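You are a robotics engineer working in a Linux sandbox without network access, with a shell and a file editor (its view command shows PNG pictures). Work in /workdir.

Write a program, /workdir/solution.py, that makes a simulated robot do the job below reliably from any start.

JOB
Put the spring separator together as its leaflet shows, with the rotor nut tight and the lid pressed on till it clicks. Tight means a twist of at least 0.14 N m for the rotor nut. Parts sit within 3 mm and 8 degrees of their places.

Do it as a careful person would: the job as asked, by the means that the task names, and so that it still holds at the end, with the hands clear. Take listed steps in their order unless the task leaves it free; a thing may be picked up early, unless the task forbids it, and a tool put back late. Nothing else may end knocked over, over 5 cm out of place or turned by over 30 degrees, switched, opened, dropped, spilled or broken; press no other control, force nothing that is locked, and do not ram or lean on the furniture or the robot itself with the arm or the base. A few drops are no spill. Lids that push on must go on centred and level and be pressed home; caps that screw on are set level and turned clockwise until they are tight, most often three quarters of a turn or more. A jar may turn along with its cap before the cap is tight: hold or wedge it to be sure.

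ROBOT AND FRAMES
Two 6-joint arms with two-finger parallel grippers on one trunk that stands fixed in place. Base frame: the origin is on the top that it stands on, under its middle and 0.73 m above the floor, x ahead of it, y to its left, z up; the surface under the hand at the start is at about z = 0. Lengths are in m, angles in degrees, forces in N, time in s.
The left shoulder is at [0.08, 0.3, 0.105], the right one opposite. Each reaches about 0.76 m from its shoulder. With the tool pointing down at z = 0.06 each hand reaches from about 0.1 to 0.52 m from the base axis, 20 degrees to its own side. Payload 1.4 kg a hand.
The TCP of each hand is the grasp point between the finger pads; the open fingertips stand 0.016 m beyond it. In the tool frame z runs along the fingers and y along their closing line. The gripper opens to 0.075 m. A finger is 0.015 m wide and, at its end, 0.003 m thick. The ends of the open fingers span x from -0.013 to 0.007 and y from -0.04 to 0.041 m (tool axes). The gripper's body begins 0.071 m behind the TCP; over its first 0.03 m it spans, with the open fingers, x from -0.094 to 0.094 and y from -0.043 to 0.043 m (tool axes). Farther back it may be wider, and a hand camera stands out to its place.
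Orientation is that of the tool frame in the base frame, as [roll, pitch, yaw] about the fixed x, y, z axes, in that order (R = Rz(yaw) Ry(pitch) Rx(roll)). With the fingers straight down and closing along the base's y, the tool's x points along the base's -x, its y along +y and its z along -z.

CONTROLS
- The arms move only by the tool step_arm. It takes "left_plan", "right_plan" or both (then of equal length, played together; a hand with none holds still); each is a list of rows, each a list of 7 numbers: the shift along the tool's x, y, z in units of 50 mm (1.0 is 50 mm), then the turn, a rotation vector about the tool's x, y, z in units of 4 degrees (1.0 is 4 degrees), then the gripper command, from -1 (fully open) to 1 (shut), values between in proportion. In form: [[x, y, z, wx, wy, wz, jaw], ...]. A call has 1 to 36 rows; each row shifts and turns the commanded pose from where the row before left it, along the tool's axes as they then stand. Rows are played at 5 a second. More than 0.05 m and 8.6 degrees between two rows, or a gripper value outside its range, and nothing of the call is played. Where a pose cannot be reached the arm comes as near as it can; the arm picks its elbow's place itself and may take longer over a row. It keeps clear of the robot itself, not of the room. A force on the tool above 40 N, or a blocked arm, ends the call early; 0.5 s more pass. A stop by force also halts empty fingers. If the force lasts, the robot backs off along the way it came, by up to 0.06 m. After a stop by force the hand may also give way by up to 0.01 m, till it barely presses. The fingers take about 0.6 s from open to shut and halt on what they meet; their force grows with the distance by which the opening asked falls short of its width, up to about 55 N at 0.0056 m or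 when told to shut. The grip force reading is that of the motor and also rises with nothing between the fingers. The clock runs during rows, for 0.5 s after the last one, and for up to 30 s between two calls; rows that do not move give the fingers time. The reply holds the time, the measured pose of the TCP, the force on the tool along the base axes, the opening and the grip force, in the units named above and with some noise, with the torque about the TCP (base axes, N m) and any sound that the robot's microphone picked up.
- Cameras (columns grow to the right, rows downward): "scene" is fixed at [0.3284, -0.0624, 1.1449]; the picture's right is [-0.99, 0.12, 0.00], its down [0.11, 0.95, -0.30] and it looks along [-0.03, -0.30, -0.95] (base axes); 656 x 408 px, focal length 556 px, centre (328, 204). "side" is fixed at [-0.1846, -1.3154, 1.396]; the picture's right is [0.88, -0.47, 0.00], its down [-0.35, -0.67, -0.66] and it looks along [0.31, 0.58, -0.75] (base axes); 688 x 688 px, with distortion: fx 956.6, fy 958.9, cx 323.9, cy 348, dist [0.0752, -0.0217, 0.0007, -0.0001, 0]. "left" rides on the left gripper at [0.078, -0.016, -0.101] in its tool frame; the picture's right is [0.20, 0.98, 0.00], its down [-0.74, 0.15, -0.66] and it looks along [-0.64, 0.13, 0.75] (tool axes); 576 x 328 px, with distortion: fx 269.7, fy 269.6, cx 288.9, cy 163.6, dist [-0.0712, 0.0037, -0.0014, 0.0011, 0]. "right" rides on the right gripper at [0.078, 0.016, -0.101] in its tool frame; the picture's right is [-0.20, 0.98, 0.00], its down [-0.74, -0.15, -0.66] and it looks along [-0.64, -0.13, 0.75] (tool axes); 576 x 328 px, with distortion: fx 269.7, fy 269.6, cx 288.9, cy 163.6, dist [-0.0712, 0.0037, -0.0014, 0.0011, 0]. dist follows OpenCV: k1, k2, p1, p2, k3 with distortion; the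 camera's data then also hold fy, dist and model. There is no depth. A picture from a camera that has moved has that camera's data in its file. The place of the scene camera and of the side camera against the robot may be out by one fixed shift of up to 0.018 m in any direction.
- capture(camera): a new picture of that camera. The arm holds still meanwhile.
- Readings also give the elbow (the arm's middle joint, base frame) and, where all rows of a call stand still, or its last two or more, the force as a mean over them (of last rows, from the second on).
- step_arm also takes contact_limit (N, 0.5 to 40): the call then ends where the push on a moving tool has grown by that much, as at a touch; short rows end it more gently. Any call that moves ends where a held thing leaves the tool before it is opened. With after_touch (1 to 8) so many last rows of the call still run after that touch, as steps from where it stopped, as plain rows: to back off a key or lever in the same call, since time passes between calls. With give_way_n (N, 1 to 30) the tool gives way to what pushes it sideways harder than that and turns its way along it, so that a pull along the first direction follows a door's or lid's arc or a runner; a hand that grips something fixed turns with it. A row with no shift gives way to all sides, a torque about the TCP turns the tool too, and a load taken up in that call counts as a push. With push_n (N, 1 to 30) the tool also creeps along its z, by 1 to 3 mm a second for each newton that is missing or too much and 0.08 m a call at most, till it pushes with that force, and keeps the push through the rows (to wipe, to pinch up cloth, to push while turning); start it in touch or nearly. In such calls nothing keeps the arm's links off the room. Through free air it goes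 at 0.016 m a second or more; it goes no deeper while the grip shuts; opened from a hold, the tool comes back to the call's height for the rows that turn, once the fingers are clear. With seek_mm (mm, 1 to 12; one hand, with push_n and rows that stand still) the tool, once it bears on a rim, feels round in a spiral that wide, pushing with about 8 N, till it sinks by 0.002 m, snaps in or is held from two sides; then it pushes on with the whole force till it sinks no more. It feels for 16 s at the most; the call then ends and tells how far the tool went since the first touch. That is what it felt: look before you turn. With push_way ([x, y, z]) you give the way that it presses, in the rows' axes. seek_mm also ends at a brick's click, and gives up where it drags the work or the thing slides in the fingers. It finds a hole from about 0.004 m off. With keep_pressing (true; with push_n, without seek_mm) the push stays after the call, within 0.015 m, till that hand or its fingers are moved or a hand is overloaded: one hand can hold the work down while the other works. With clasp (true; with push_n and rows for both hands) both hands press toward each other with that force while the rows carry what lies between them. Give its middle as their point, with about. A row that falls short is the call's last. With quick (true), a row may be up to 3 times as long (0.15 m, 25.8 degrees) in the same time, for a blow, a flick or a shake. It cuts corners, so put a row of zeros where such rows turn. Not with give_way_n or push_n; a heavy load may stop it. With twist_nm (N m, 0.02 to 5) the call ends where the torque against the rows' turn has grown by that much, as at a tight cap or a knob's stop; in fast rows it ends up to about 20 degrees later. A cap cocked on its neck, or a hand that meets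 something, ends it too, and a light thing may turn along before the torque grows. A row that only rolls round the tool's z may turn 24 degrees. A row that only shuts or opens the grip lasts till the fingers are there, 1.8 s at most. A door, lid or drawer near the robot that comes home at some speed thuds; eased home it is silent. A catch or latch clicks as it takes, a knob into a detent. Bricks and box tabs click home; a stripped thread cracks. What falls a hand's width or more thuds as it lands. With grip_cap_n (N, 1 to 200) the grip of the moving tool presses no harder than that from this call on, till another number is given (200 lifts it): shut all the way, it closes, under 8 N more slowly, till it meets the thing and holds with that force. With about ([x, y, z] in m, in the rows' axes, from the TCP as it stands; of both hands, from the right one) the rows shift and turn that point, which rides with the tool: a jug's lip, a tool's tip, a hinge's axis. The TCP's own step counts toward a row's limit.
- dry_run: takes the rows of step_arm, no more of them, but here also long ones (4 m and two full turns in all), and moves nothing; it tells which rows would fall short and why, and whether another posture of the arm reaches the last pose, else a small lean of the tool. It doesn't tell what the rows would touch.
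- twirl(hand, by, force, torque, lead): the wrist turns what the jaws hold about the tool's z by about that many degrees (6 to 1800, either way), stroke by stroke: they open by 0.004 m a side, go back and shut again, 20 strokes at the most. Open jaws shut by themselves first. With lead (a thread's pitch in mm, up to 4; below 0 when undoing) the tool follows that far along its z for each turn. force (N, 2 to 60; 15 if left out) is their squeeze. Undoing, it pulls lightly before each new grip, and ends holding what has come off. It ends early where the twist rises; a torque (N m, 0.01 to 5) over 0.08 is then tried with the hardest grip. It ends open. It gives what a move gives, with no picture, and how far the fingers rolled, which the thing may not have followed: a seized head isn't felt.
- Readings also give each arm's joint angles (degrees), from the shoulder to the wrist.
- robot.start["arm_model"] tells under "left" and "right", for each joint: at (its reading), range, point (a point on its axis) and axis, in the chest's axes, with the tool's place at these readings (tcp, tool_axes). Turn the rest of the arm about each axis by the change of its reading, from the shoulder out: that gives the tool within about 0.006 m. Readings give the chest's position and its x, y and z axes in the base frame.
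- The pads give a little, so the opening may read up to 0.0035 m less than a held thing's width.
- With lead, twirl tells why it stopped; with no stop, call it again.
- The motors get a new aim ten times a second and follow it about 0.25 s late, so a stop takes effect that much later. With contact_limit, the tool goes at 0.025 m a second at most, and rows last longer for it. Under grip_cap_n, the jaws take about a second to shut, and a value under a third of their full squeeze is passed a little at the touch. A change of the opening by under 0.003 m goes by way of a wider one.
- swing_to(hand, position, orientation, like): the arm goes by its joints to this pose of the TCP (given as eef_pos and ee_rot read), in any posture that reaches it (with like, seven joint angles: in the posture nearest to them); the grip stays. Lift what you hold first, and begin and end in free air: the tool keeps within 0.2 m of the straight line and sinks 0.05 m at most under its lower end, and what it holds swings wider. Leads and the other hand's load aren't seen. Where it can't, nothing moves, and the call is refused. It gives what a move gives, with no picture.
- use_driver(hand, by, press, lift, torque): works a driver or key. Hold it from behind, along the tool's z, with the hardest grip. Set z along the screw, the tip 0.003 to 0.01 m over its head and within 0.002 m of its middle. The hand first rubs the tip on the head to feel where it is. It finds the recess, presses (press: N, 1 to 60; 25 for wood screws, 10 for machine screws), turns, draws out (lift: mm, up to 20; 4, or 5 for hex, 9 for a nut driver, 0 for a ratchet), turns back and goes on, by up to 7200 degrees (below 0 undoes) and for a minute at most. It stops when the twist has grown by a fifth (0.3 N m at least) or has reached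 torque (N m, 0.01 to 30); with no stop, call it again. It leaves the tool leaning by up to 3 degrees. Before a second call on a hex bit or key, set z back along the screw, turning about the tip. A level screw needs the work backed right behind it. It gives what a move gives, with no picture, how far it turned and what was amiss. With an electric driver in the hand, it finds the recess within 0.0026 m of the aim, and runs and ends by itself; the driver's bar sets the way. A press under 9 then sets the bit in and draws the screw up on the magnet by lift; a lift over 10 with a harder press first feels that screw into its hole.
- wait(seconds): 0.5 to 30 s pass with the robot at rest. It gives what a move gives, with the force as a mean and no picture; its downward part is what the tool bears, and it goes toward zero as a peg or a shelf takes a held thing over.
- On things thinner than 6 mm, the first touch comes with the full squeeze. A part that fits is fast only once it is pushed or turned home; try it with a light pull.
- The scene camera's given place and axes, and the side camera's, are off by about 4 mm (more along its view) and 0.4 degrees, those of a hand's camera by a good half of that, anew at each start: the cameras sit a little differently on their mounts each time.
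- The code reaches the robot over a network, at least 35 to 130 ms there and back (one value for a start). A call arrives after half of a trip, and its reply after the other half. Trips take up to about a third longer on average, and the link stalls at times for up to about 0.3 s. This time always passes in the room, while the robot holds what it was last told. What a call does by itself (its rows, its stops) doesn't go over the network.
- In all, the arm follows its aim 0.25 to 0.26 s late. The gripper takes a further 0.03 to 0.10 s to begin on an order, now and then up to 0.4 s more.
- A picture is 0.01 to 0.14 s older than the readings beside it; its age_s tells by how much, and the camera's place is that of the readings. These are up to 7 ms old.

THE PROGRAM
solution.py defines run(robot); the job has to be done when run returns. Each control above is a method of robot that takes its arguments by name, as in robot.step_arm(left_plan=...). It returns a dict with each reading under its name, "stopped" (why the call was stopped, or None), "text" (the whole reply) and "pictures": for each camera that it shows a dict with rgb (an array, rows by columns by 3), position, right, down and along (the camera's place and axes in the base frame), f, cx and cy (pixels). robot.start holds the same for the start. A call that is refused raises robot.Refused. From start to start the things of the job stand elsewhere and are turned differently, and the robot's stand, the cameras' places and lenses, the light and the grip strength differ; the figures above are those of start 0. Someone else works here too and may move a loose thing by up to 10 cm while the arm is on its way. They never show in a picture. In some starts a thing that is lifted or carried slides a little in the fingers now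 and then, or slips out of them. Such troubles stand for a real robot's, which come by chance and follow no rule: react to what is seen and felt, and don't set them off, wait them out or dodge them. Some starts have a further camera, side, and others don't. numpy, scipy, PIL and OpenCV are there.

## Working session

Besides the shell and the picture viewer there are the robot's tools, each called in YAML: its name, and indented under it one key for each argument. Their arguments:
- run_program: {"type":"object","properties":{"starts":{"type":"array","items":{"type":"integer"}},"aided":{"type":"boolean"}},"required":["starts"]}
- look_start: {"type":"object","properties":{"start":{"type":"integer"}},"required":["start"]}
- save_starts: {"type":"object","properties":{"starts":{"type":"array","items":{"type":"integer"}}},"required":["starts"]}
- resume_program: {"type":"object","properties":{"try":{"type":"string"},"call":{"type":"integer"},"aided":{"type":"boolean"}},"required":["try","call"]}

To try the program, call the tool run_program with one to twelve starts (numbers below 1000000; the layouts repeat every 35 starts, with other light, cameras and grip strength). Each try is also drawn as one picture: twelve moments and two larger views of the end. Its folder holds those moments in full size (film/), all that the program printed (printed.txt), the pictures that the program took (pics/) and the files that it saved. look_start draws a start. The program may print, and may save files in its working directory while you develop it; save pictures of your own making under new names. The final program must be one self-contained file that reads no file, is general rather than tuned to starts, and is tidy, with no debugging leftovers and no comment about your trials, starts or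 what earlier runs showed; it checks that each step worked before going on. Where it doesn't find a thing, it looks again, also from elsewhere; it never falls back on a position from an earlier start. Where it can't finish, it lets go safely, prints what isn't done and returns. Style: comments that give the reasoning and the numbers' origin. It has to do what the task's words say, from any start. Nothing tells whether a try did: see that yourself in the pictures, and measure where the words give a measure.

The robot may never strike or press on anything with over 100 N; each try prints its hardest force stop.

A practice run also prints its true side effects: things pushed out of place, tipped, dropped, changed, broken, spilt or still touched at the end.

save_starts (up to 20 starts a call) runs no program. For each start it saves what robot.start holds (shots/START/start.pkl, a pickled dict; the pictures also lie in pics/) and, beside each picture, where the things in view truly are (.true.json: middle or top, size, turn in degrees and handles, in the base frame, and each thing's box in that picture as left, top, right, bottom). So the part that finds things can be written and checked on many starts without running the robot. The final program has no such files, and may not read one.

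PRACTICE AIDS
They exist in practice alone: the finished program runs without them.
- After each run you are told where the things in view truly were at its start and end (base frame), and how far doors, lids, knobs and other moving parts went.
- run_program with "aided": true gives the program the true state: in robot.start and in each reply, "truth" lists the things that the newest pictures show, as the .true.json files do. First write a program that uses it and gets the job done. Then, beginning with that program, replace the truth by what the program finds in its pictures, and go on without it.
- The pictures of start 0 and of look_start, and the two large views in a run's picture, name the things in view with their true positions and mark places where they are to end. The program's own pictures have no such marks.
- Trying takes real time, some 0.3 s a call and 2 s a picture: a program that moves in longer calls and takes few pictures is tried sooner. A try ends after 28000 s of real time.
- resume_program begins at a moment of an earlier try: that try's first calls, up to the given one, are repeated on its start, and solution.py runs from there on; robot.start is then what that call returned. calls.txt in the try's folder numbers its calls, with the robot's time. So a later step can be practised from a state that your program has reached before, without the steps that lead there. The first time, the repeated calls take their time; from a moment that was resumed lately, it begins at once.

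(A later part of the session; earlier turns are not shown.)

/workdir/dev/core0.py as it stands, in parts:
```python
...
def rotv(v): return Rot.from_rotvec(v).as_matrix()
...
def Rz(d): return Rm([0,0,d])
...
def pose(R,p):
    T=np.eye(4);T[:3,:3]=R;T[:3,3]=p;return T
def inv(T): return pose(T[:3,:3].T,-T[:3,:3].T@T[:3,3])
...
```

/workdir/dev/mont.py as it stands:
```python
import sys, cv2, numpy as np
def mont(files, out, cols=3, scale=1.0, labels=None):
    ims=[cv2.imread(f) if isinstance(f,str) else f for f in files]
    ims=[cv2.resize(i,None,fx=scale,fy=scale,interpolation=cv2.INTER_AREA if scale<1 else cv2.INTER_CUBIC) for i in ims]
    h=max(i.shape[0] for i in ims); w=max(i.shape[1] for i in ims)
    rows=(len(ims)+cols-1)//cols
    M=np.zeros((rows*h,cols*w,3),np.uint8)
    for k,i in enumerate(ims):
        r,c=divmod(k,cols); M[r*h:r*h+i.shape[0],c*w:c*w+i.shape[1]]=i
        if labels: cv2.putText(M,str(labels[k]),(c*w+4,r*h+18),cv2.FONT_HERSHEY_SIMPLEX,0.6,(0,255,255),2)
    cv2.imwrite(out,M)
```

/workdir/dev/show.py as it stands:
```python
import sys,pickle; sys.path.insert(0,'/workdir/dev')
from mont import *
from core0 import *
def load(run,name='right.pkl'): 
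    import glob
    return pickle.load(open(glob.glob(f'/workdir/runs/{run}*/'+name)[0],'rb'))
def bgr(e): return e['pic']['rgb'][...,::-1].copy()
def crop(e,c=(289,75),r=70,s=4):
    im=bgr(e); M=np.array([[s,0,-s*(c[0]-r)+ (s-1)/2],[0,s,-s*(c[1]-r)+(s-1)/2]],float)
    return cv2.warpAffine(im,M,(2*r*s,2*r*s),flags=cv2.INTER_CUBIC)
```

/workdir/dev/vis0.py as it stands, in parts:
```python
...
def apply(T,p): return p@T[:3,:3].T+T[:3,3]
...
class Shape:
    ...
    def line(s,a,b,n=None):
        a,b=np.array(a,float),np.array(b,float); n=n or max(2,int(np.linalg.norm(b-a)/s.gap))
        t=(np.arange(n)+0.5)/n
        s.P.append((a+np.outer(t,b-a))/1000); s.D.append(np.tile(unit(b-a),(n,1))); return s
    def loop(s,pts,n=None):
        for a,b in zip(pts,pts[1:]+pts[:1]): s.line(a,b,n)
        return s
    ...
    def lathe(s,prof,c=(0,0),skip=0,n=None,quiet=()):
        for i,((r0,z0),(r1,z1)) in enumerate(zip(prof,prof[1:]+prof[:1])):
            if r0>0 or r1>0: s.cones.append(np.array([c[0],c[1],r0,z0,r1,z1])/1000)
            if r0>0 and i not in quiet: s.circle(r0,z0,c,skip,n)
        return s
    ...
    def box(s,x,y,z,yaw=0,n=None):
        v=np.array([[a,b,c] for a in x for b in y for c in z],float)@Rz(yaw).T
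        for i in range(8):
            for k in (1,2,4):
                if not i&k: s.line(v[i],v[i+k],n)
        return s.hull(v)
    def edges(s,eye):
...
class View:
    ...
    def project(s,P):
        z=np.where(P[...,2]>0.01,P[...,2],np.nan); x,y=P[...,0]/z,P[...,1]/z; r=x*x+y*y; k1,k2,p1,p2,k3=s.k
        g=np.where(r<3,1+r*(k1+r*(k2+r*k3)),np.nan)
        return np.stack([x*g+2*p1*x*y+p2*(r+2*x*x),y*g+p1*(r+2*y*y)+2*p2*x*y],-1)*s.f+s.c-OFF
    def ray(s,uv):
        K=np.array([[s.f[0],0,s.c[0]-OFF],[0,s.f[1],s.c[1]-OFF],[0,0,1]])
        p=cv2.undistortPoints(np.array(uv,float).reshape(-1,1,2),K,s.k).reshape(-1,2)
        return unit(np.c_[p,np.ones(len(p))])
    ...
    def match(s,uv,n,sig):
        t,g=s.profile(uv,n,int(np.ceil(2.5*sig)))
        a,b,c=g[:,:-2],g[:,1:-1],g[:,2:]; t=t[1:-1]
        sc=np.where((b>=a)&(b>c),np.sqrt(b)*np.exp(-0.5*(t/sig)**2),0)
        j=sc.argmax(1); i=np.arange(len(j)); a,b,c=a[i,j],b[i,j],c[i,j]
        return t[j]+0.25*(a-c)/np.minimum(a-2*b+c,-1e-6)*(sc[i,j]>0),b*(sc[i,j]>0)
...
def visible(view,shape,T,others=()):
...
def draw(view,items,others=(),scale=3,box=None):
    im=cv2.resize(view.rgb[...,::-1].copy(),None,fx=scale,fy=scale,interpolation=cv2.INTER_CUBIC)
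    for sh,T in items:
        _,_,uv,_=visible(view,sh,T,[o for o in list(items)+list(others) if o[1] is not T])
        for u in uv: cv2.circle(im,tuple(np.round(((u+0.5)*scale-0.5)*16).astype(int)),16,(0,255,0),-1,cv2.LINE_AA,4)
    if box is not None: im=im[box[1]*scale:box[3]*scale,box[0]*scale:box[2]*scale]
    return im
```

View /workdir/dev/m.png

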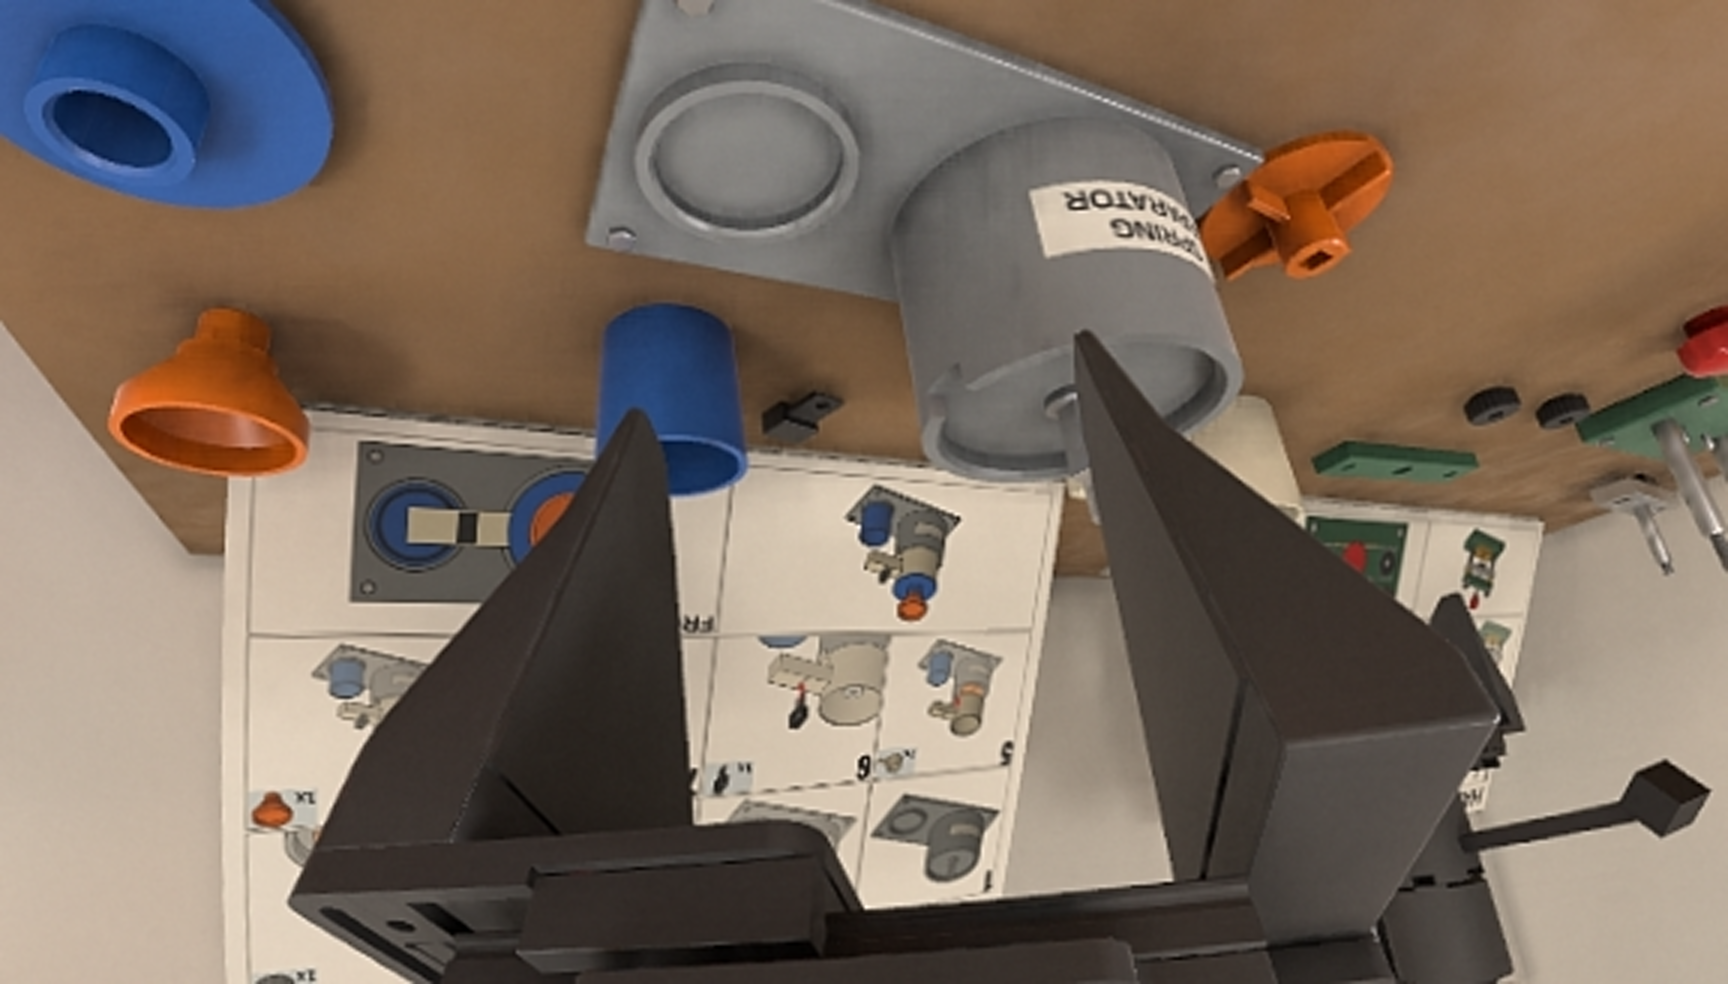

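```bash
cd /workdir; cat > dev/model1.py <<'EOF'
import sys; sys.path.insert(0,'/workdir/dev')
from show import *
from vis0 import *
D=dict(cup_r=27.5,cup_rb=27.5,cup_ri=25,cup_h=55,
 lid_r=42,lid_t=12,lid_nr=15,lid_ni=10.5,lid_h=27,
 hop_r=28,hop_ri=25.5,hop_h=46,hop_z3=38,hop_z2=16,hop_r2=13,hop_z1=12,hop_r1=10,hop_bore=7.5,hop_zi=16,hop_zi3=38,
 rot_r=32,rot_t=3,rot_hr=9,rot_h=26,rot_sq=4.3,rot_vz=14,rot_vr=30,rot_vt=1.2,
 nut_r=12.3,nut_h=14,nut_i=3,
 dr_r=40,dr_ri=37.5,dr_h=62,ch_x=104,ch_y=11,ch_z0=32,ch_z1=54,sl_x=68,sl_w=2,sl_y=9,key_x=47,key_y=6,key_z=8,
 g_w=11,g_t=6,g_z=22,g_h=37,g_bw=8.5,g_bt=1.5,g_hz=7,g_hr=3,
 rest_x=20,rest_y=18,rest_z=14,rest_s=2,
 pl_x0=-52,pl_x1=128,pl_y=52,pl_z=6,ho_r=46,ho_ri=40.5,ho_z=70,ho_f=62,notch=7,ring_x=88,ring_r=32,ring_ri=28.2,ring_z=12,
 col_r=8,col_z=65,sq=4,sq_z=90,th_r=3,th_z=104,sq_yaw=0,bolt=8,bolt_r=4,bolt_z=9)
class O: pass
def shapes(D,names=None):
    d=O(); d.__dict__.update(D); S={}
    def want(n): return names is None or n in names
    if want('catch cup'): S['catch cup']=Shape().lathe([(0,0),(d.cup_rb,0),(d.cup_r,d.cup_h),(d.cup_ri,d.cup_h),(d.cup_ri+d.cup_rb-d.cup_r,3),(0,3)],n=70,quiet=(4,))
    if want('drum lid'): S['drum lid']=Shape().lathe([(d.lid_ni,0),(d.lid_r,0),(d.lid_r,d.lid_t),(d.lid_nr,d.lid_t),(d.lid_nr,d.lid_h),(d.lid_ni,d.lid_h)],n=70,quiet=(0,))
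    if want('feed hopper'): S['feed hopper']=Shape().lathe([(d.hop_bore,0),(d.hop_r1,0),(d.hop_r1,d.hop_z1),(d.hop_r2,d.hop_z1),(d.hop_r2,d.hop_z2),(d.hop_r,d.hop_z3),(d.hop_r,d.hop_h),(d.hop_ri,d.hop_h),(d.hop_ri,d.hop_zi3),(d.hop_bore,d.hop_zi)],n=50,quiet=(0,2,4))
    if want('orange rotor'):
        s=Shape().lathe([(0,0),(d.rot_r,0),(d.rot_r,d.rot_t),(d.rot_hr,d.rot_t),(d.rot_hr,d.rot_h),(0,d.rot_h)],n=50); q=d.rot_sq
        s.loop([(q,q,d.rot_h),(-q,q,d.rot_h),(-q,-q,d.rot_h),(q,-q,d.rot_h)],5)
        for a in range(4): s.box((d.rot_hr-1,d.rot_vr),(-d.rot_vt,d.rot_vt),(d.rot_t,d.rot_vz),90*a,n=6)
        S['orange rotor']=s
    if want('rotor nut'): S['rotor nut']=Shape().lathe([(d.nut_i,0),(d.nut_r,0),(d.nut_r,d.nut_h),(d.nut_i,d.nut_h)],n=30,quiet=(0,))
    if want('separator drum'):
        s=Shape().lathe([(d.dr_ri,0),(d.dr_r,0),(d.dr_r,d.dr_h),(d.dr_ri,d.dr_h)],n=90)
        s.box((38,d.ch_x),(-d.ch_y,d.ch_y),(d.ch_z0,d.ch_z1),n=14).box((38,d.key_x),(-d.key_y,d.key_y),(0,d.key_z),n=4)
        s.loop([(d.sl_x+a*d.sl_w,b*d.sl_y,d.ch_z1) for a,b in ((1,1),(-1,1),(-1,-1),(1,-1))],6)
        S['separator drum']=s
    if want('chute gate'):
        s=Shape().box((-d.g_t,d.g_t),(-d.g_w,d.g_w),(d.g_z,d.g_h),n=8).box((-d.g_bt,d.g_bt),(-d.g_bw,d.g_bw),(0,d.g_z),n=8)
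        for x in (-d.g_bt,d.g_bt): s.loop([(x,d.g_hr*np.cos(a),d.g_hz+d.g_hr*np.sin(a)) for a in np.arange(12)*np.pi/6],1)
        S['chute gate']=s
    if want('gate rest'): S['gate rest']=Shape().box((-d.rest_x,d.rest_x),(d.rest_s,d.rest_y),(0,d.rest_z),n=8).box((-d.rest_x,d.rest_x),(-d.rest_y,-d.rest_s),(0,d.rest_z),n=8)
    if want('base'):
        s=Shape().box((d.pl_x0,d.pl_x1),(-d.pl_y,d.pl_y),(0,d.pl_z),n=30)
        s.lathe([(0,d.pl_z),(d.ho_r,d.pl_z),(d.ho_r,d.ho_z),(d.ho_ri,d.ho_z),(d.ho_ri,d.ho_f),(0,d.ho_f)],skip=12,n=90)
        for y in (-d.notch,d.notch): s.line((np.sqrt(d.ho_ri**2-y*y),y,d.ho_z),(np.sqrt(d.ho_r**2-y*y),y,d.ho_z),4)
        s.lathe([(d.ring_ri,d.pl_z),(d.ring_r,d.pl_z),(d.ring_r,d.ring_z),(d.ring_ri,d.ring_z)],c=(d.ring_x,0),n=60)
        s.lathe([(0,d.ho_f),(d.col_r,d.ho_f),(d.col_r,d.col_z),(0,d.col_z)],n=20)
        s.box((-d.sq,d.sq),(-d.sq,d.sq),(d.col_z,d.sq_z),d.sq_yaw,n=6)
        s.lathe([(0,d.sq_z),(d.th_r,d.sq_z),(d.th_r,d.th_z),(0,d.th_z)],n=12)
        for x in (d.pl_x0+d.bolt,d.pl_x1-d.bolt):
            for y in (-d.pl_y+d.bolt,d.pl_y-d.bolt): s.lathe([(0,d.pl_z),(d.bolt_r,d.pl_z),(d.bolt_r,d.bolt_z),(0,d.bolt_z)],c=(x,y),n=12,quiet=(1,))
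        S['base']=s
    return S
def truepose(t):
    n=t['name']; c=np.array(t['centre']); R=Rz(t['yaw'])
    if n=='chute gate':
        R=R@Rot.from_euler('y',t['tilt'],degrees=True).as_matrix(); return pose(R,c-R@[0,0,0.0185])
    return pose(R,np.r_[(c-R@[0.032*(n=='separator drum'),0,0])[:2],0])
def fingermask(L):
    st=np.array([e['pic']['rgb'].max(2) for e in L]); m=(np.percentile(st,70,axis=0)<85).astype(np.uint8)
    m=cv2.morphologyEx(m,cv2.MORPH_CLOSE,np.ones((15,15),np.uint8)); m[240:,400:510]=1
    return cv2.dilate(m,np.ones((9,9),np.uint8))>0
def gather(v,C,S,W,mask,names=None):
    out=[]; items={n:(S[n],inv(C)@W[n]) for n in W}
    for n in names or W:
        sh,T=items[n]
        if T[2,3]>0.42 or T[2,3]<0.02: continue
        i,P,uv,nr=visible(v,sh,T,[o for k,o in items.items() if k!=n])
        k=~mask[uv[:,1].astype(int),uv[:,0].astype(int)]&np.isfinite(nr).all(1)
        if k.sum()>5: out.append((n,i[k],P[k],uv[k],nr[k]))
    return out
def dpose(x): return pose(rotv(x[3:]),x[:3])
def fitcam(v,C,S,W,mask,names,search=True):
    if search:
        G=gather(v,C,S,W,mask,names)
        if not G: return C,0
        uv=np.vstack([g[3] for g in G]); nr=np.vstack([g[4] for g in G]); ray=v.ray(uv)
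        im=cv2.GaussianBlur(v.img,(0,0),1.2); gx=cv2.Sobel(im,-1,1,0)/8; gy=cv2.Sobel(im,-1,0,1)/8
        best=(-1,None); k=np.arange(0,len(uv),max(1,len(uv)//300))
        rs=np.radians(np.array([[a,b,c] for a in np.arange(-7,7.1,0.5) for b in np.arange(-7,7.1,0.5) for c in np.arange(-6,6.1,1.5)]))
        Rs=Rot.from_rotvec(rs).as_matrix(); U=np.nan_to_num(v.project(np.einsum('kij,nj->kni',Rs,ray[k]))).astype(np.float32)
        a=cv2.remap(gx,U[...,0],U[...,1],cv2.INTER_LINEAR); b=cv2.remap(gy,U[...,0],U[...,1],cv2.INTER_LINEAR)
        g=np.linalg.norm(a*nr[k,0,None]+b*nr[k,1,None],axis=2); sc=np.sqrt(g).mean(1)
        C=C@pose(Rs[sc.argmax()].T,[0,0,0])
    for sig in ((4,4,3,3,2,2,1.5,1.2,1) if search else (2,1.5,1.2,1)):
        G=gather(v,C,S,W,mask,names)
        if not G: return C,0
        uv=np.vstack([g[3] for g in G]); nr=np.vstack([g[4] for g in G]); Pc=np.vstack([apply(inv(C)@W[g[0]],g[2]) for g in G])
        d,g=v.match(uv,nr,sig)
        J=np.stack([((v.project(apply(inv(dpose(np.eye(6)[j]*1e-5)),Pc))-uv)*nr).sum(1)/1e-5 for j in range(6)],1)
        x=np.zeros(6)
        for it in range(4):
            r=d-J@x; w=np.minimum(g/15,1)/(1+(r/(0.5*sig))**2)
            x=np.linalg.solve(J.T@(J*w[:,None])+np.diag([1/0.002**2]*3+[1/0.02**2]*3)*sig**2,J.T@(w*d))
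        C=C@dpose(x)
    return C,np.mean((np.abs(d)<0.7)&(g>5))
EOF
python3 - <<'EOF'
import sys; sys.path.insert(0,'dev')
from model1 import *
L=load('005'); mask=fingermask(L)
S=shapes(D); W={t['name']:truepose(t) for t in L[0]['truth'] if t['name'] in S}
names=list(W); W['base']=pose(Rz(-90),[0.302,-0.020,0])
Cs=[];ims=[]
for i,e in enumerate(L):
    v=View(e['pic']); C,q=fitcam(v,v.T,S,W,mask,names); Cs.append(C)
    E=C@inv(v.T); tcp=e['T'][:3,3]
    print(i,e['tag'],round(q,2),np.round((apply(E,tcp)-tcp)*1000,1),np.round(np.degrees(Rot.from_matrix(E[:3,:3]).as_rotvec()),1))
    if i in (2,4,7,9): ims.append(draw(v,[(S[n],inv(C)@W[n]) for n in W],scale=2))
pickle.dump(Cs,open('dev/Cs5.pkl','wb'))
mont(ims,'dev/m.png',2,0.85)
EOF
```

```text
0 motor 0 0 10 0.64 [-10.7  10.4   1.3] [ 1.3 -2.8 -3. ]
1 motor 0 25 0 0.64 [-9.7  8.1  5.2] [ 2.2 -1.5 -3.1]
2 motor -70 0 0 0.46 [2.2 7.8 1.5] [ 1.2 -1.7 -3.5]
3 motor 70 0 0 0.39 [-5.6  5.3  4. ] [ 1.8 -0.4 -3. ]
4 motor -110 0 0 0.68 [-0.9  8.3  2.8] [ 0.9 -2.7 -2.8]
5 motor 110 0 0 0.66 [-7.2  2.9  3.2] [ 1.8 -2.2 -3.1]
6 ring 0 0 0 0.54 [-7.5  7.9  0.6] [ 1.4 -3.1 -2.6]
7 ring 0 25 0 0.57 [-7.   6.6  6.5] [ 2.3 -1.8 -2.8]
8 ring -70 0 0 0.64 [-1.9  8.   2.2] [ 1.  -3.2 -2.6]
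9 ring 70 0 0 0.64 [-7.8  2.2  2.2] [ 2.4 -2.6 -3.1]
10 ring -110 0 0 0.73 [1.8 6.2 3.9] [ 0.7 -2.7 -2.9]
11 ring 110 0 0 0.65 [-6.6  2.3  3.5] [ 1.6 -2.7 -3.2]
12 catch cup 0 0 10 0.58 [-5.5  7.7  2.8] [ 1.2 -3.  -2.8]
13 catch cup 0 25 0 0.55 [-6.2  6.1  5.7] [ 2.  -2.8 -2.7]
14 catch cup -70 0 0 0.65 [1.1 5.8 3.4] [ 0.6 -2.7 -2.6]
15 catch cup 70 0 0 0.43 [-5.2 -1.3  9.5] [ 0.9 -1.4 -2.6]
16 catch cup -110 0 0 0.63 [2.3 3.5 4.2] [ 0.1 -3.1 -2.8]
17 catch cup 110 0 0 0.68 [-5.4 -0.   4.3] [ 1.3 -2.8 -3.2]
18 orange rotor 0 0 10 0.53 [-8.6  6.9 -1.4] [ 3.8 -0.7 -2.8]
19 orange rotor 0 25 0 0.44 [-8.2  4.9  2.2] [ 5.2  0.9 -2.8]
20 orange rotor -70 0 0 0.35 [-4.1  7.9 -0.3] [ 3.6 -1.  -2.4]
21 orange rotor 70 0 0 0.55 [-10.2   5.9   2.3] [ 1.1 -1.6 -2.7]
22 orange rotor -110 0 0 0.7 [-5.1 10.4  1.9] [ 1.6 -2.5 -2.7]
23 orange rotor 110 0 0 0.66 [-7.9  3.1  1.6] [ 2.1 -1.7 -3.1]
24 rotor nut 0 0 10 0.6 [-10.6  10.    2. ] [ 1.6 -2.8 -2.9]
25 rotor nut 0 25 0 0.62 [-9.9  8.1  5.1] [ 2.1 -1.9 -3. ]
26 rotor nut -70 0 10 0.44 [2.1 3.3 0.2] [ 1.2 -1.8 -3.7]
27 rotor nut 70 0 10 0.55 [-1.7  2.6  4.5] [ 2.   2.1 -3. ]
28 rotor nut -110 0 10 0.68 [-1.2  6.6  6.4] [ 1.7 -2.4 -2.9]
29 rotor nut 110 0 10 0.65 [-7.7  1.6  4.4] [ 2.  -2.1 -3.1]
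30 chute gate 0 0 10 0.64 [-7.   9.   2.7] [ 1.1 -2.7 -2.8]
31 chute gate 0 25 0 0.58 [-7.5  7.3  5.4] [ 2.  -2.5 -2.8]
32 chute gate -70 0 10 0.68 [-1.1  7.6  5.5] [ 1.3 -1.9 -2.7]
33 chute gate 70 0 10 0.63 [-8.3  3.1  3.2] [ 1.4 -2.8 -3. ]
34 chute gate -110 0 10 0.59 [0.8 4.7 6. ] [ 1.  -2.5 -2.9]
35 chute gate 110 0 10 0.4 [-1.2  2.3  7.7] [ 0.1  0.  -2.7]
36 drum lid 0 0 0 0.58 [-0.6  2.1  0.2] [ 0.1 -3.6 -2.4]
37 drum lid 0 25 0 0.6 [-1.1  2.   7.6] [ 1.4 -2.6 -2.7]
38 drum lid -70 0 0 0.5 [ 3.2 -3.2  3.3] [ 0.4 -3.1 -2.4]
39 drum lid 70 0 0 0.49 [-2.7  0.7  3.7] [ 0.3 -2.3 -3.1]
40 drum lid -110 0 0 0.53 [ 2.  -5.8  5.2] [ 0.5 -3.7 -1.9]
41 drum lid 110 0 0 0.5 [-1.5  0.9  5.1] [-0.7 -1.7 -3.2]
42 feed hopper 0 0 0 0.52 [-0.6  2.7  0.7] [ 0.  -3.1 -2.9]
43 feed hopper 0 25 0 0.6 [-2.6  2.3  5.8] [ 1.4 -3.4 -2.7]
44 feed hopper -70 0 0 0.57 [ 3. -1.  4.] [ 0.9 -3.1 -1.8]
45 feed hopper 70 0 0 0.6 [-4.6 -0.6  3.5] [ 0.4 -3.  -3.2]
46 feed hopper -110 0 0 0.61 [ 4.8 -3.3  6.2] [ 0.5 -2.9 -2.1]
47 feed hopper 110 0 0 0.55 [-3.6 -2.4  4.4] [ 0.2 -2.4 -3.1]
48 separator drum 0 0 30 0.53 [-4.2  8.2  1.6] [ 2.7 -0.5  1.5]
49 separator drum 0 25 0 0.5 [-7.   8.9  3.2] [ 2.4 -0.5  0.6]
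50 separator drum -70 0 20 0.63 [-6.9  8.8  5.3] [ 1.9 -1.7 -2.8]
51 separator drum -110 0 20 0.62 [-4.5  7.7  6.9] [ 1.8 -1.7 -2.8]
52 separator drum 110 0 20 0.68 [-8.8  1.4  4.2] [ 2.4 -1.1 -2.9]
53 gate rest 0 0 0 0.64 [-8.9  9.5  2.2] [ 1.6 -1.9 -3.1]
54 gate rest 0 25 0 0.67 [-10.1   7.6   7.3] [ 2.6 -0.8 -2.9]
55 gate rest -70 0 0 0.46 [-5.2  7.1 -0.5] [ 3.1 -3.6 -2.6]
56 gate rest 70 0 0 0.54 [-10.1   7.8   1.2] [ 2.2 -1.9 -3.2]
57 gate rest -110 0 0 0.68 [-1.5  9.4  4.4] [ 1.4 -2.6 -2.9]
58 gate rest 110 0 0 0.38 [-0.9  1.5  1.9] [3.7 0.9 4.8]
```

View /workdir/dev/m.png

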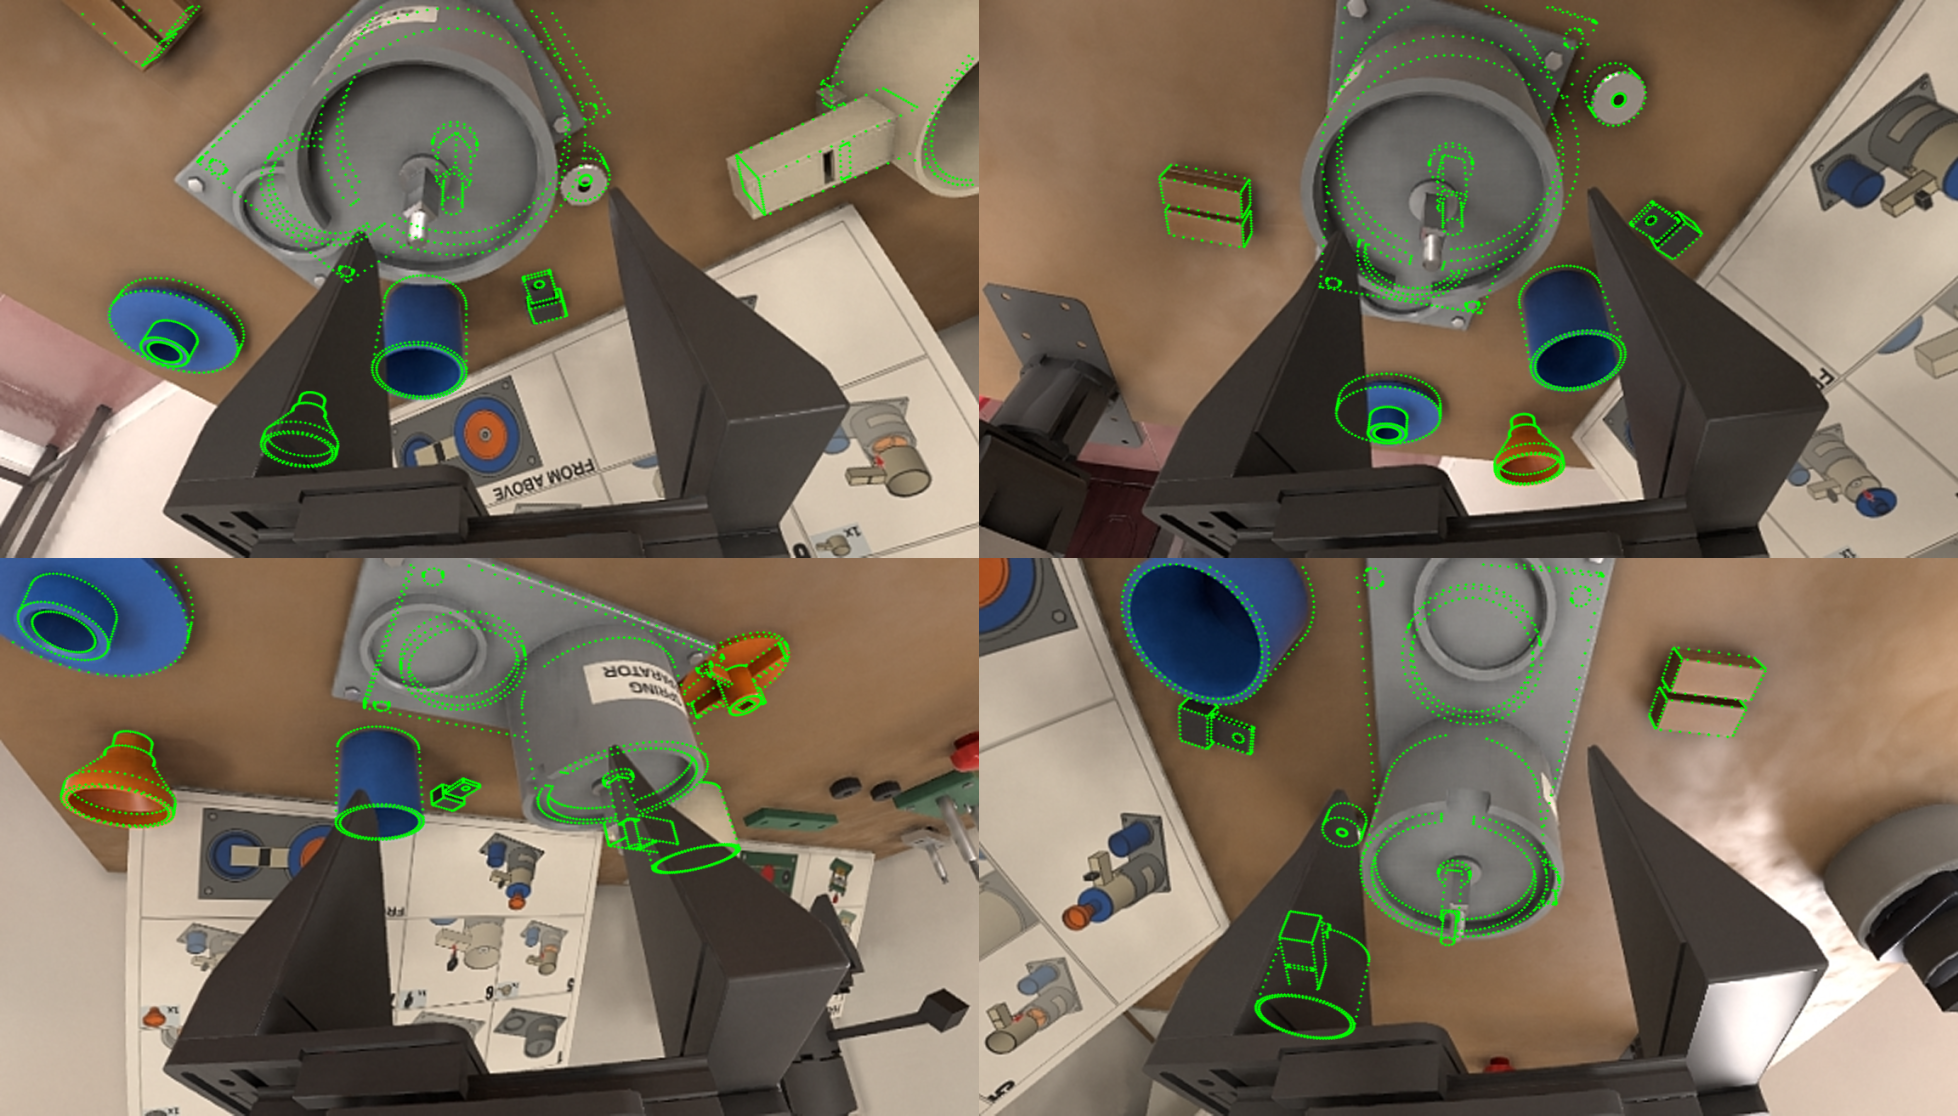

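```bash
cd /workdir; python3 - <<'EOF'
import sys; sys.path.insert(0,'dev')
from model1 import *
L=load('005'); Cs=pickle.load(open('dev/Cs5.pkl','rb'))
org={2:(0,0),4:(979,0),7:(0,558),9:(979,558)}
def ray(i,p):
    v=View(L[i]['pic']); uv=(np.array(p)-org[i])/1.7-0.5
    return Cs[i][:3,3],Cs[i][:3,:3]@v.ray(uv)[0]
def tri(obs):
    A=0;b=0
    for i,p in obs.items():
        o,d=ray(i,p); M=np.eye(3)-np.outer(d,d); A=A+M;b=b+M@o
    return np.round(np.linalg.solve(A,b)*1000,1)
def pl(i,p,z):
    o,d=ray(i,p); return np.round((o+d*(z/1000-o[2])/d[2])*1000,1)
print('top',tri({4:(1432,258),9:(1450,938)}),tri({4:(1432,258),9:(1450,938),2:(418,232)}))
print('collar',tri({4:(1430,200),9:(1456,873)}))
print('ring',tri({7:(424,646),9:(1484,615)}))
for i,p in ((2,(195,185)),(2,(562,125)),(4,(1357,7)),(4,(1553,60)),(4,(1459,322)),(7,(351,692)),(7,(696,657))): print('bolt',pl(i,p,9))
for i,p in ((2,(174,180)),(7,(333,696)),(4,(1575,47)),(4,(1466,331))): print('corner',pl(i,p,6))
print([pl(9,p,12) for p in ((1415,610),(1555,615),(1426,612),(1543,615))])
print([pl(4,p,75) for p in ((1301,190),(1562,190),(1320,190),(1547,190),(1430,78),(1430,95))])
EOF
```

```text
top [299.3 -29.7 108.5] [299.6 -30.5 109. ]
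collar [298.8 -31.1  72.6]
ring [ 298.3 -129.2    6.3]
bolt [ 256.5 -158.5    9. ]
bolt [344.3  10.6   9. ]
bolt [255.2  13.    9. ]
bolt [340.6  13.3   9. ]
bolt [ 341.2 -156.3    9. ]
bolt [ 338.8 -158.4    9. ]
bolt [253.   10.7   9. ]
corner [ 247.9 -167.4    6. ]
corner [ 348.4 -166.5    6. ]
corner [348.9  20.4   6. ]
corner [ 348.9 -167.     6. ]
[array([ 328. , -129.2,   12. ]), array([ 267.9, -132.3,   12. ]), array([ 323.3, -128.7,   12. ]), array([ 273. , -131.8,   12. ])]
[array([250.9, -36.2,  75. ]), array([341.9, -14.3,  75. ]), array([257.4, -34.6,  75. ]), array([336.6, -15.6,  75. ]), array([287.3,  12.5,  75. ]), array([288.4,   7.5,  75. ])]
```

```bash
cd /workdir; cat > dev/ba.py <<'EOF'
from model1 import *
PRE={'catch cup':'cup_','drum lid':'lid_','feed hopper':'hop_','orange rotor':'rot_','rotor nut':'nut_','separator drum':('dr_','ch_','sl_','key_'),'chute gate':'g_','gate rest':'rest_'}
def owner(k):
    for n,p in PRE.items():
        if k.startswith(p): return n
    return 'base'
def ba(L,Cs,W,D,mask,sigs,fixed=(),W0=None,shapes=shapes,dsig=3.0):
    V=[View(e['pic']) for e in L]; keys=[k for k in D if k not in fixed]; names=list(W); W0=W0 or dict(W)
    nd,no,nc=len(keys),3*len(names),6*len(L); N=nd+no+nc
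    for sig in sigs:
        S=shapes(D); Sp={k:shapes({**D,k:D[k]+0.01},[owner(k)])[owner(k)] for k in keys}
        blocks=[]
        for c,(v,C) in enumerate(zip(V,Cs)):
            if C is None: continue
            for n,i,P,uv,nr in gather(v,C,S,W,mask):
                T=inv(C)@W[n]; Pc=apply(T,P); d,g=v.match(uv,nr,sig); f=lambda Q:np.nan_to_num(((v.project(Q)-uv)*nr).sum(1))
                cols=[];J=[]
                for j in range(6): cols.append(nd+no+6*c+j); J.append(f(apply(inv(dpose(np.eye(6)[j]*1e-5)),Pc))/1e-5)
                for a,j in enumerate((0,1,5)): cols.append(nd+3*names.index(n)+a); J.append(f(apply(T@dpose(np.eye(6)[j]*1e-5),P))/1e-5)
                eye=inv(T)[:3,3]
                for a,k in enumerate(keys):
                    if owner(k)==n: cols.append(a); J.append(f(apply(T,Sp[k].edges(eye)[0][i]))/0.01)
                blocks.append((np.array(cols),np.stack(J,1),d,g))
        x=np.zeros(N)
        for it in range(4):
            H=np.zeros((N,N));b=np.zeros(N)
            for cols,J,d,g in blocks:
                r=d-J@x[cols]; w=np.minimum(g/15,1)/(1+(r/(0.4*sig))**2)
                H[np.ix_(cols,cols)]+=J.T@(J*w[:,None]); b[cols]+=J.T@(w*d)
            pr=np.r_[np.full(nd,1/dsig**2),np.tile([1/0.01**2,1/0.01**2,1/0.03**2],len(names)),np.tile([1/0.003**2]*3+[1/0.03**2]*3,len(L))]
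            for a,n in enumerate(names):
                if n!='base':
                    e=(inv(W[n])@W0[n])[:2,3]; k=nd+3*a; pr[k:k+2]=1/0.0001**2; b[k:k+2]+=e/0.0001**2
            x=np.linalg.solve(H+np.diag(pr),b)
        for a,k in enumerate(keys): D[k]=D[k]+x[a]
        for a,n in enumerate(names): y=x[nd+3*a:nd+3*a+3]; W[n]=W[n]@dpose(np.array([y[0],y[1],0,0,0,y[2]]))
        for c in range(len(L)):
            if Cs[c] is not None: Cs[c]=Cs[c]@dpose(x[nd+no+6*c:nd+no+6*c+6])
        d=np.concatenate([b_[2] for b_ in blocks]); print(sig,len(d),np.median(np.abs(d)),flush=True)
    sd=np.sqrt(np.diag(np.linalg.inv(H+np.diag(pr))))
    print(' '.join('%s=%.2f(%.2f)'%(k,D[k],sd[a]) for a,k in enumerate(keys)))
EOF
python3 - <<'EOF'
import sys; sys.path.insert(0,'dev')
from ba import *
L=load('005'); mask=fingermask(L)
D.update(pl_x0=-50,pl_x1=136,pl_y=50,ring_x=98,ring_r=30,ring_ri=25.5,ho_z=75,ho_f=68,col_z=72,sq_z=96,th_z=110,notch=8,sl_x=72,ch_z1=54,ch_z0=32,ch_y=11)
S=shapes(D); W={t['name']:truepose(t) for t in L[0]['truth'] if t['name'] in S}
W['base']=pose(Rz(-90),[0.298,-0.031,0])
Cs=pickle.load(open('dev/Cs5.pkl','rb'))
for i,e in enumerate(L):
    v=View(e['pic']); E=Cs[24]@inv(View(L[24]['pic']).T)
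    res=[fitcam(v,C0,S,W,mask,None,sr) for C0,sr in ((Cs[i],False),(E@v.T,True))]
    Cs[i]=max(res,key=lambda r:r[1])[0]
ba(L,Cs,W,D,mask,(3,3,2,2,2,1.5,1.5,1.2,1.2,1),fixed=('cup_h','dr_h'))
pickle.dump((Cs,W,D),open('dev/ba5.pkl','wb'))
S=shapes(D); print(W['base'])
ims=[draw(View(L[i]['pic']),[(S[n],inv(Cs[i])@W[n]) for n in W],scale=3,box=(0,0,576,220)) for i in (2,7,1)]
mont(ims,'dev/m.png',1,1)
EOF
```

```text
3 64146 0.734026350080967
3 63981 0.4354925900697708
2 63846 0.35372041165828705
2 63771 0.30112385749816895
2 63731 0.2947904020547867
1.5 63904 0.28799036145210266
1.5 64256 0.27156150341033936
1.2 64468 0.2616964131593704
1.2 64520 0.25210995972156525
1 64528 0.24862998723983765
cup_r=27.53(0.02) cup_rb=24.58(0.04) cup_ri=24.35(0.02) lid_r=42.05(0.03) lid_t=10.94(0.08) lid_nr=15.85(0.03) lid_ni=11.22(0.03) lid_h=26.07(0.08) hop_r=28.02(0.03) hop_ri=24.88(0.03) hop_h=46.00(0.07) hop_z3=35.92(0.13) hop_z2=18.68(0.28) hop_r2=14.82(0.11) hop_z1=14.62(0.19) hop_r1=10.12(0.07) hop_bore=7.61(0.05) hop_zi=18.98(0.14) hop_zi3=36.04(0.10) rot_r=32.02(0.03) rot_t=3.79(0.09) rot_hr=9.90(0.03) rot_h=25.62(0.08) rot_sq=4.36(0.05) rot_vz=12.50(0.08) rot_vr=30.83(0.04) rot_vt=1.36(0.03) nut_r=11.80(0.04) nut_h=13.47(0.09) nut_i=3.09(0.04) dr_r=39.95(0.03) dr_ri=39.90(0.04) ch_x=104.07(0.07) ch_y=11.94(0.03) ch_z0=26.00(0.08) ch_z1=47.44(0.06) sl_x=68.06(0.09) sl_w=2.18(0.07) sl_y=9.09(0.06) key_x=47.13(0.14) key_y=6.56(0.12) key_z=14.15(0.24) g_w=10.65(0.04) g_t=5.13(0.07) g_z=21.45(0.07) g_h=37.02(0.08) g_bw=8.25(0.05) g_bt=1.40(0.06) g_hz=6.37(0.11) g_hr=3.28(0.07) rest_x=19.75(0.03) rest_y=17.85(0.04) rest_z=13.74(0.08) rest_s=1.75(0.05) pl_x0=-54.20(0.05) pl_x1=134.16(0.06) pl_y=51.51(0.03) pl_z=5.47(0.06) ho_r=47.05(0.03) ho_ri=41.08(0.02) ho_z=75.98(0.05) ho_f=69.93(0.06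) notch=9.40(0.10) ring_x=98.05(0.04) ring_r=30.56(0.03) ring_ri=25.86(0.03) ring_z=10.89(0.07) col_r=8.92(0.02) col_z=72.97(0.07) sq=4.03(0.02) sq_z=95.04(0.07) th_r=2.90(0.02) th_z=108.83(0.10) sq_yaw=0.23(0.45) bolt=8.81(0.03) bolt_r=3.50(0.03) bolt_z=8.48(0.09)
[[-7.15253660e-04  9.99999744e-01  0.00000000e+00  2.97912715e-01]
 [-9.99999744e-01 -7.15253660e-04  0.00000000e+00 -3.21560002e-02]
 [ 0.00000000e+00  0.00000000e+00  1.00000000e+00  0.00000000e+00]
 [ 0.00000000e+00  0.00000000e+00  0.00000000e+00  1.00000000e+00]]
```

View /workdir/dev/m.png

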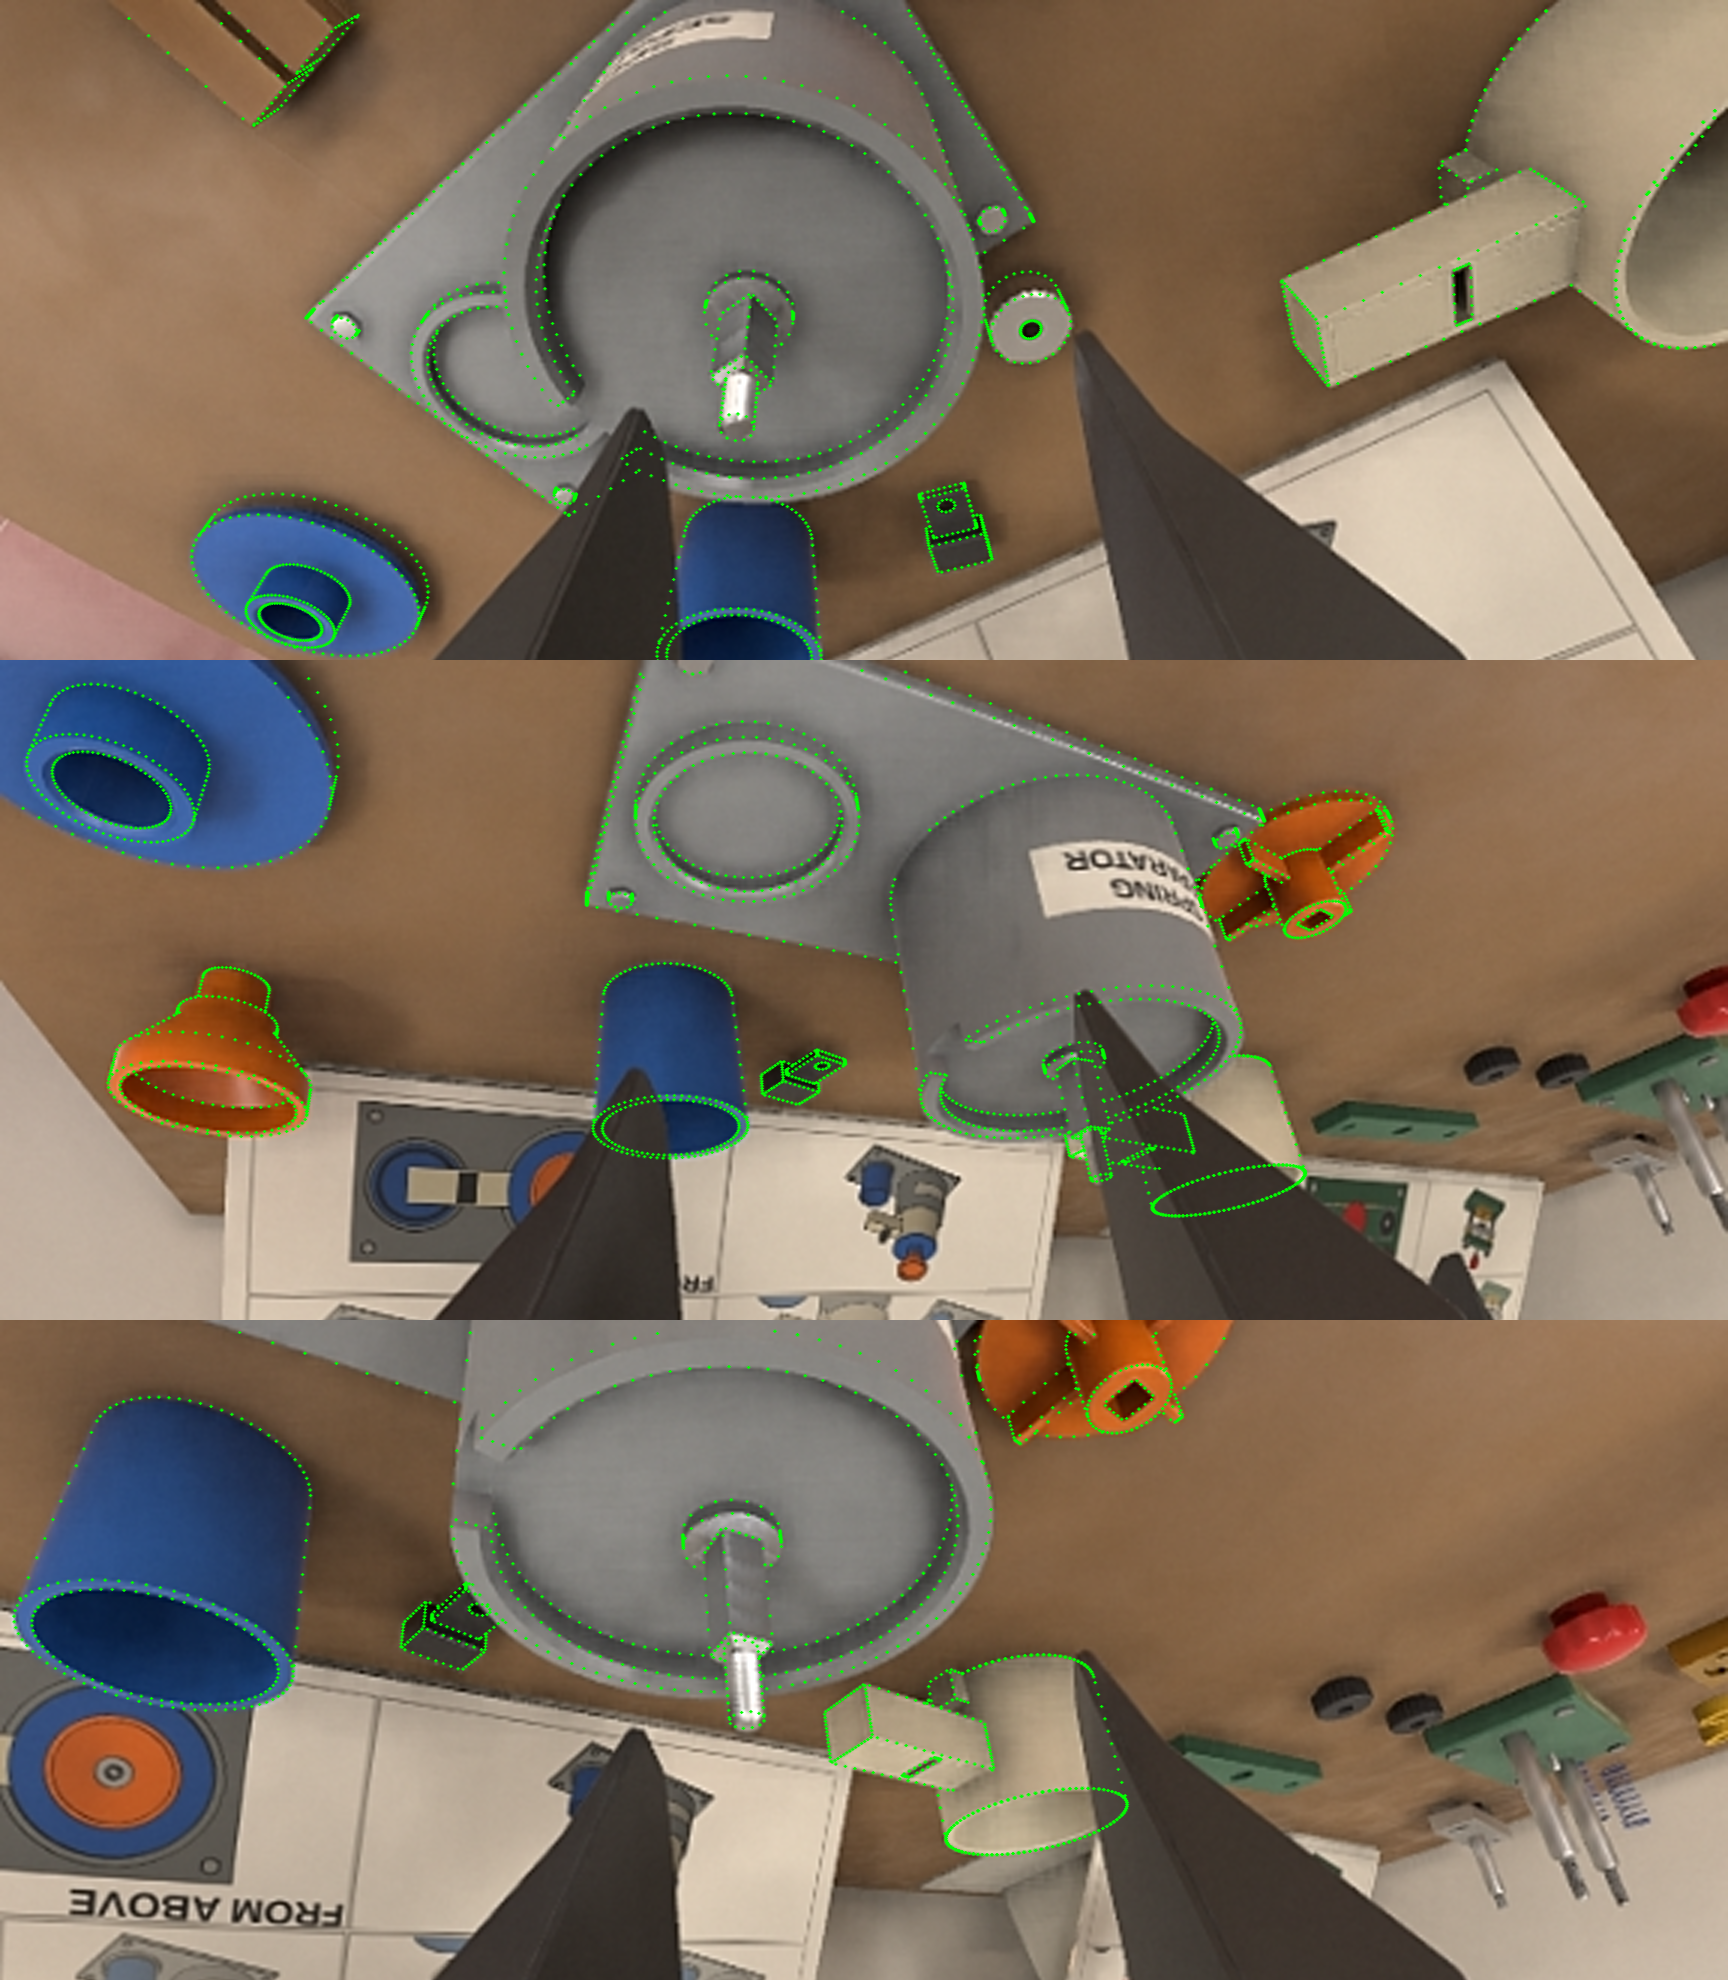

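```bash
cd /workdir; python3 - <<'EOF'
import sys; sys.path.insert(0,'dev')
from ba import *
L=load('005')
def cr(i,c,r=45,s=6):
    im=crop(L[i],c,r,s).astype(float); lo,hi=np.percentile(im,(1,99)); return np.clip((im-lo)/(hi-lo)*255,0,255).astype(np.uint8)
mont([cr(9,(289,160)),cr(1,(180,60)),cr(5,(370,40)),cr(7,(250,50)),cr(13,(75,95)),cr(31,(90,100)),cr(49,(230,60)),cr(43,(289,75)),cr(9,(289,210))],'dev/m.png',3,1)
EOF
```

```text
(no output)
```

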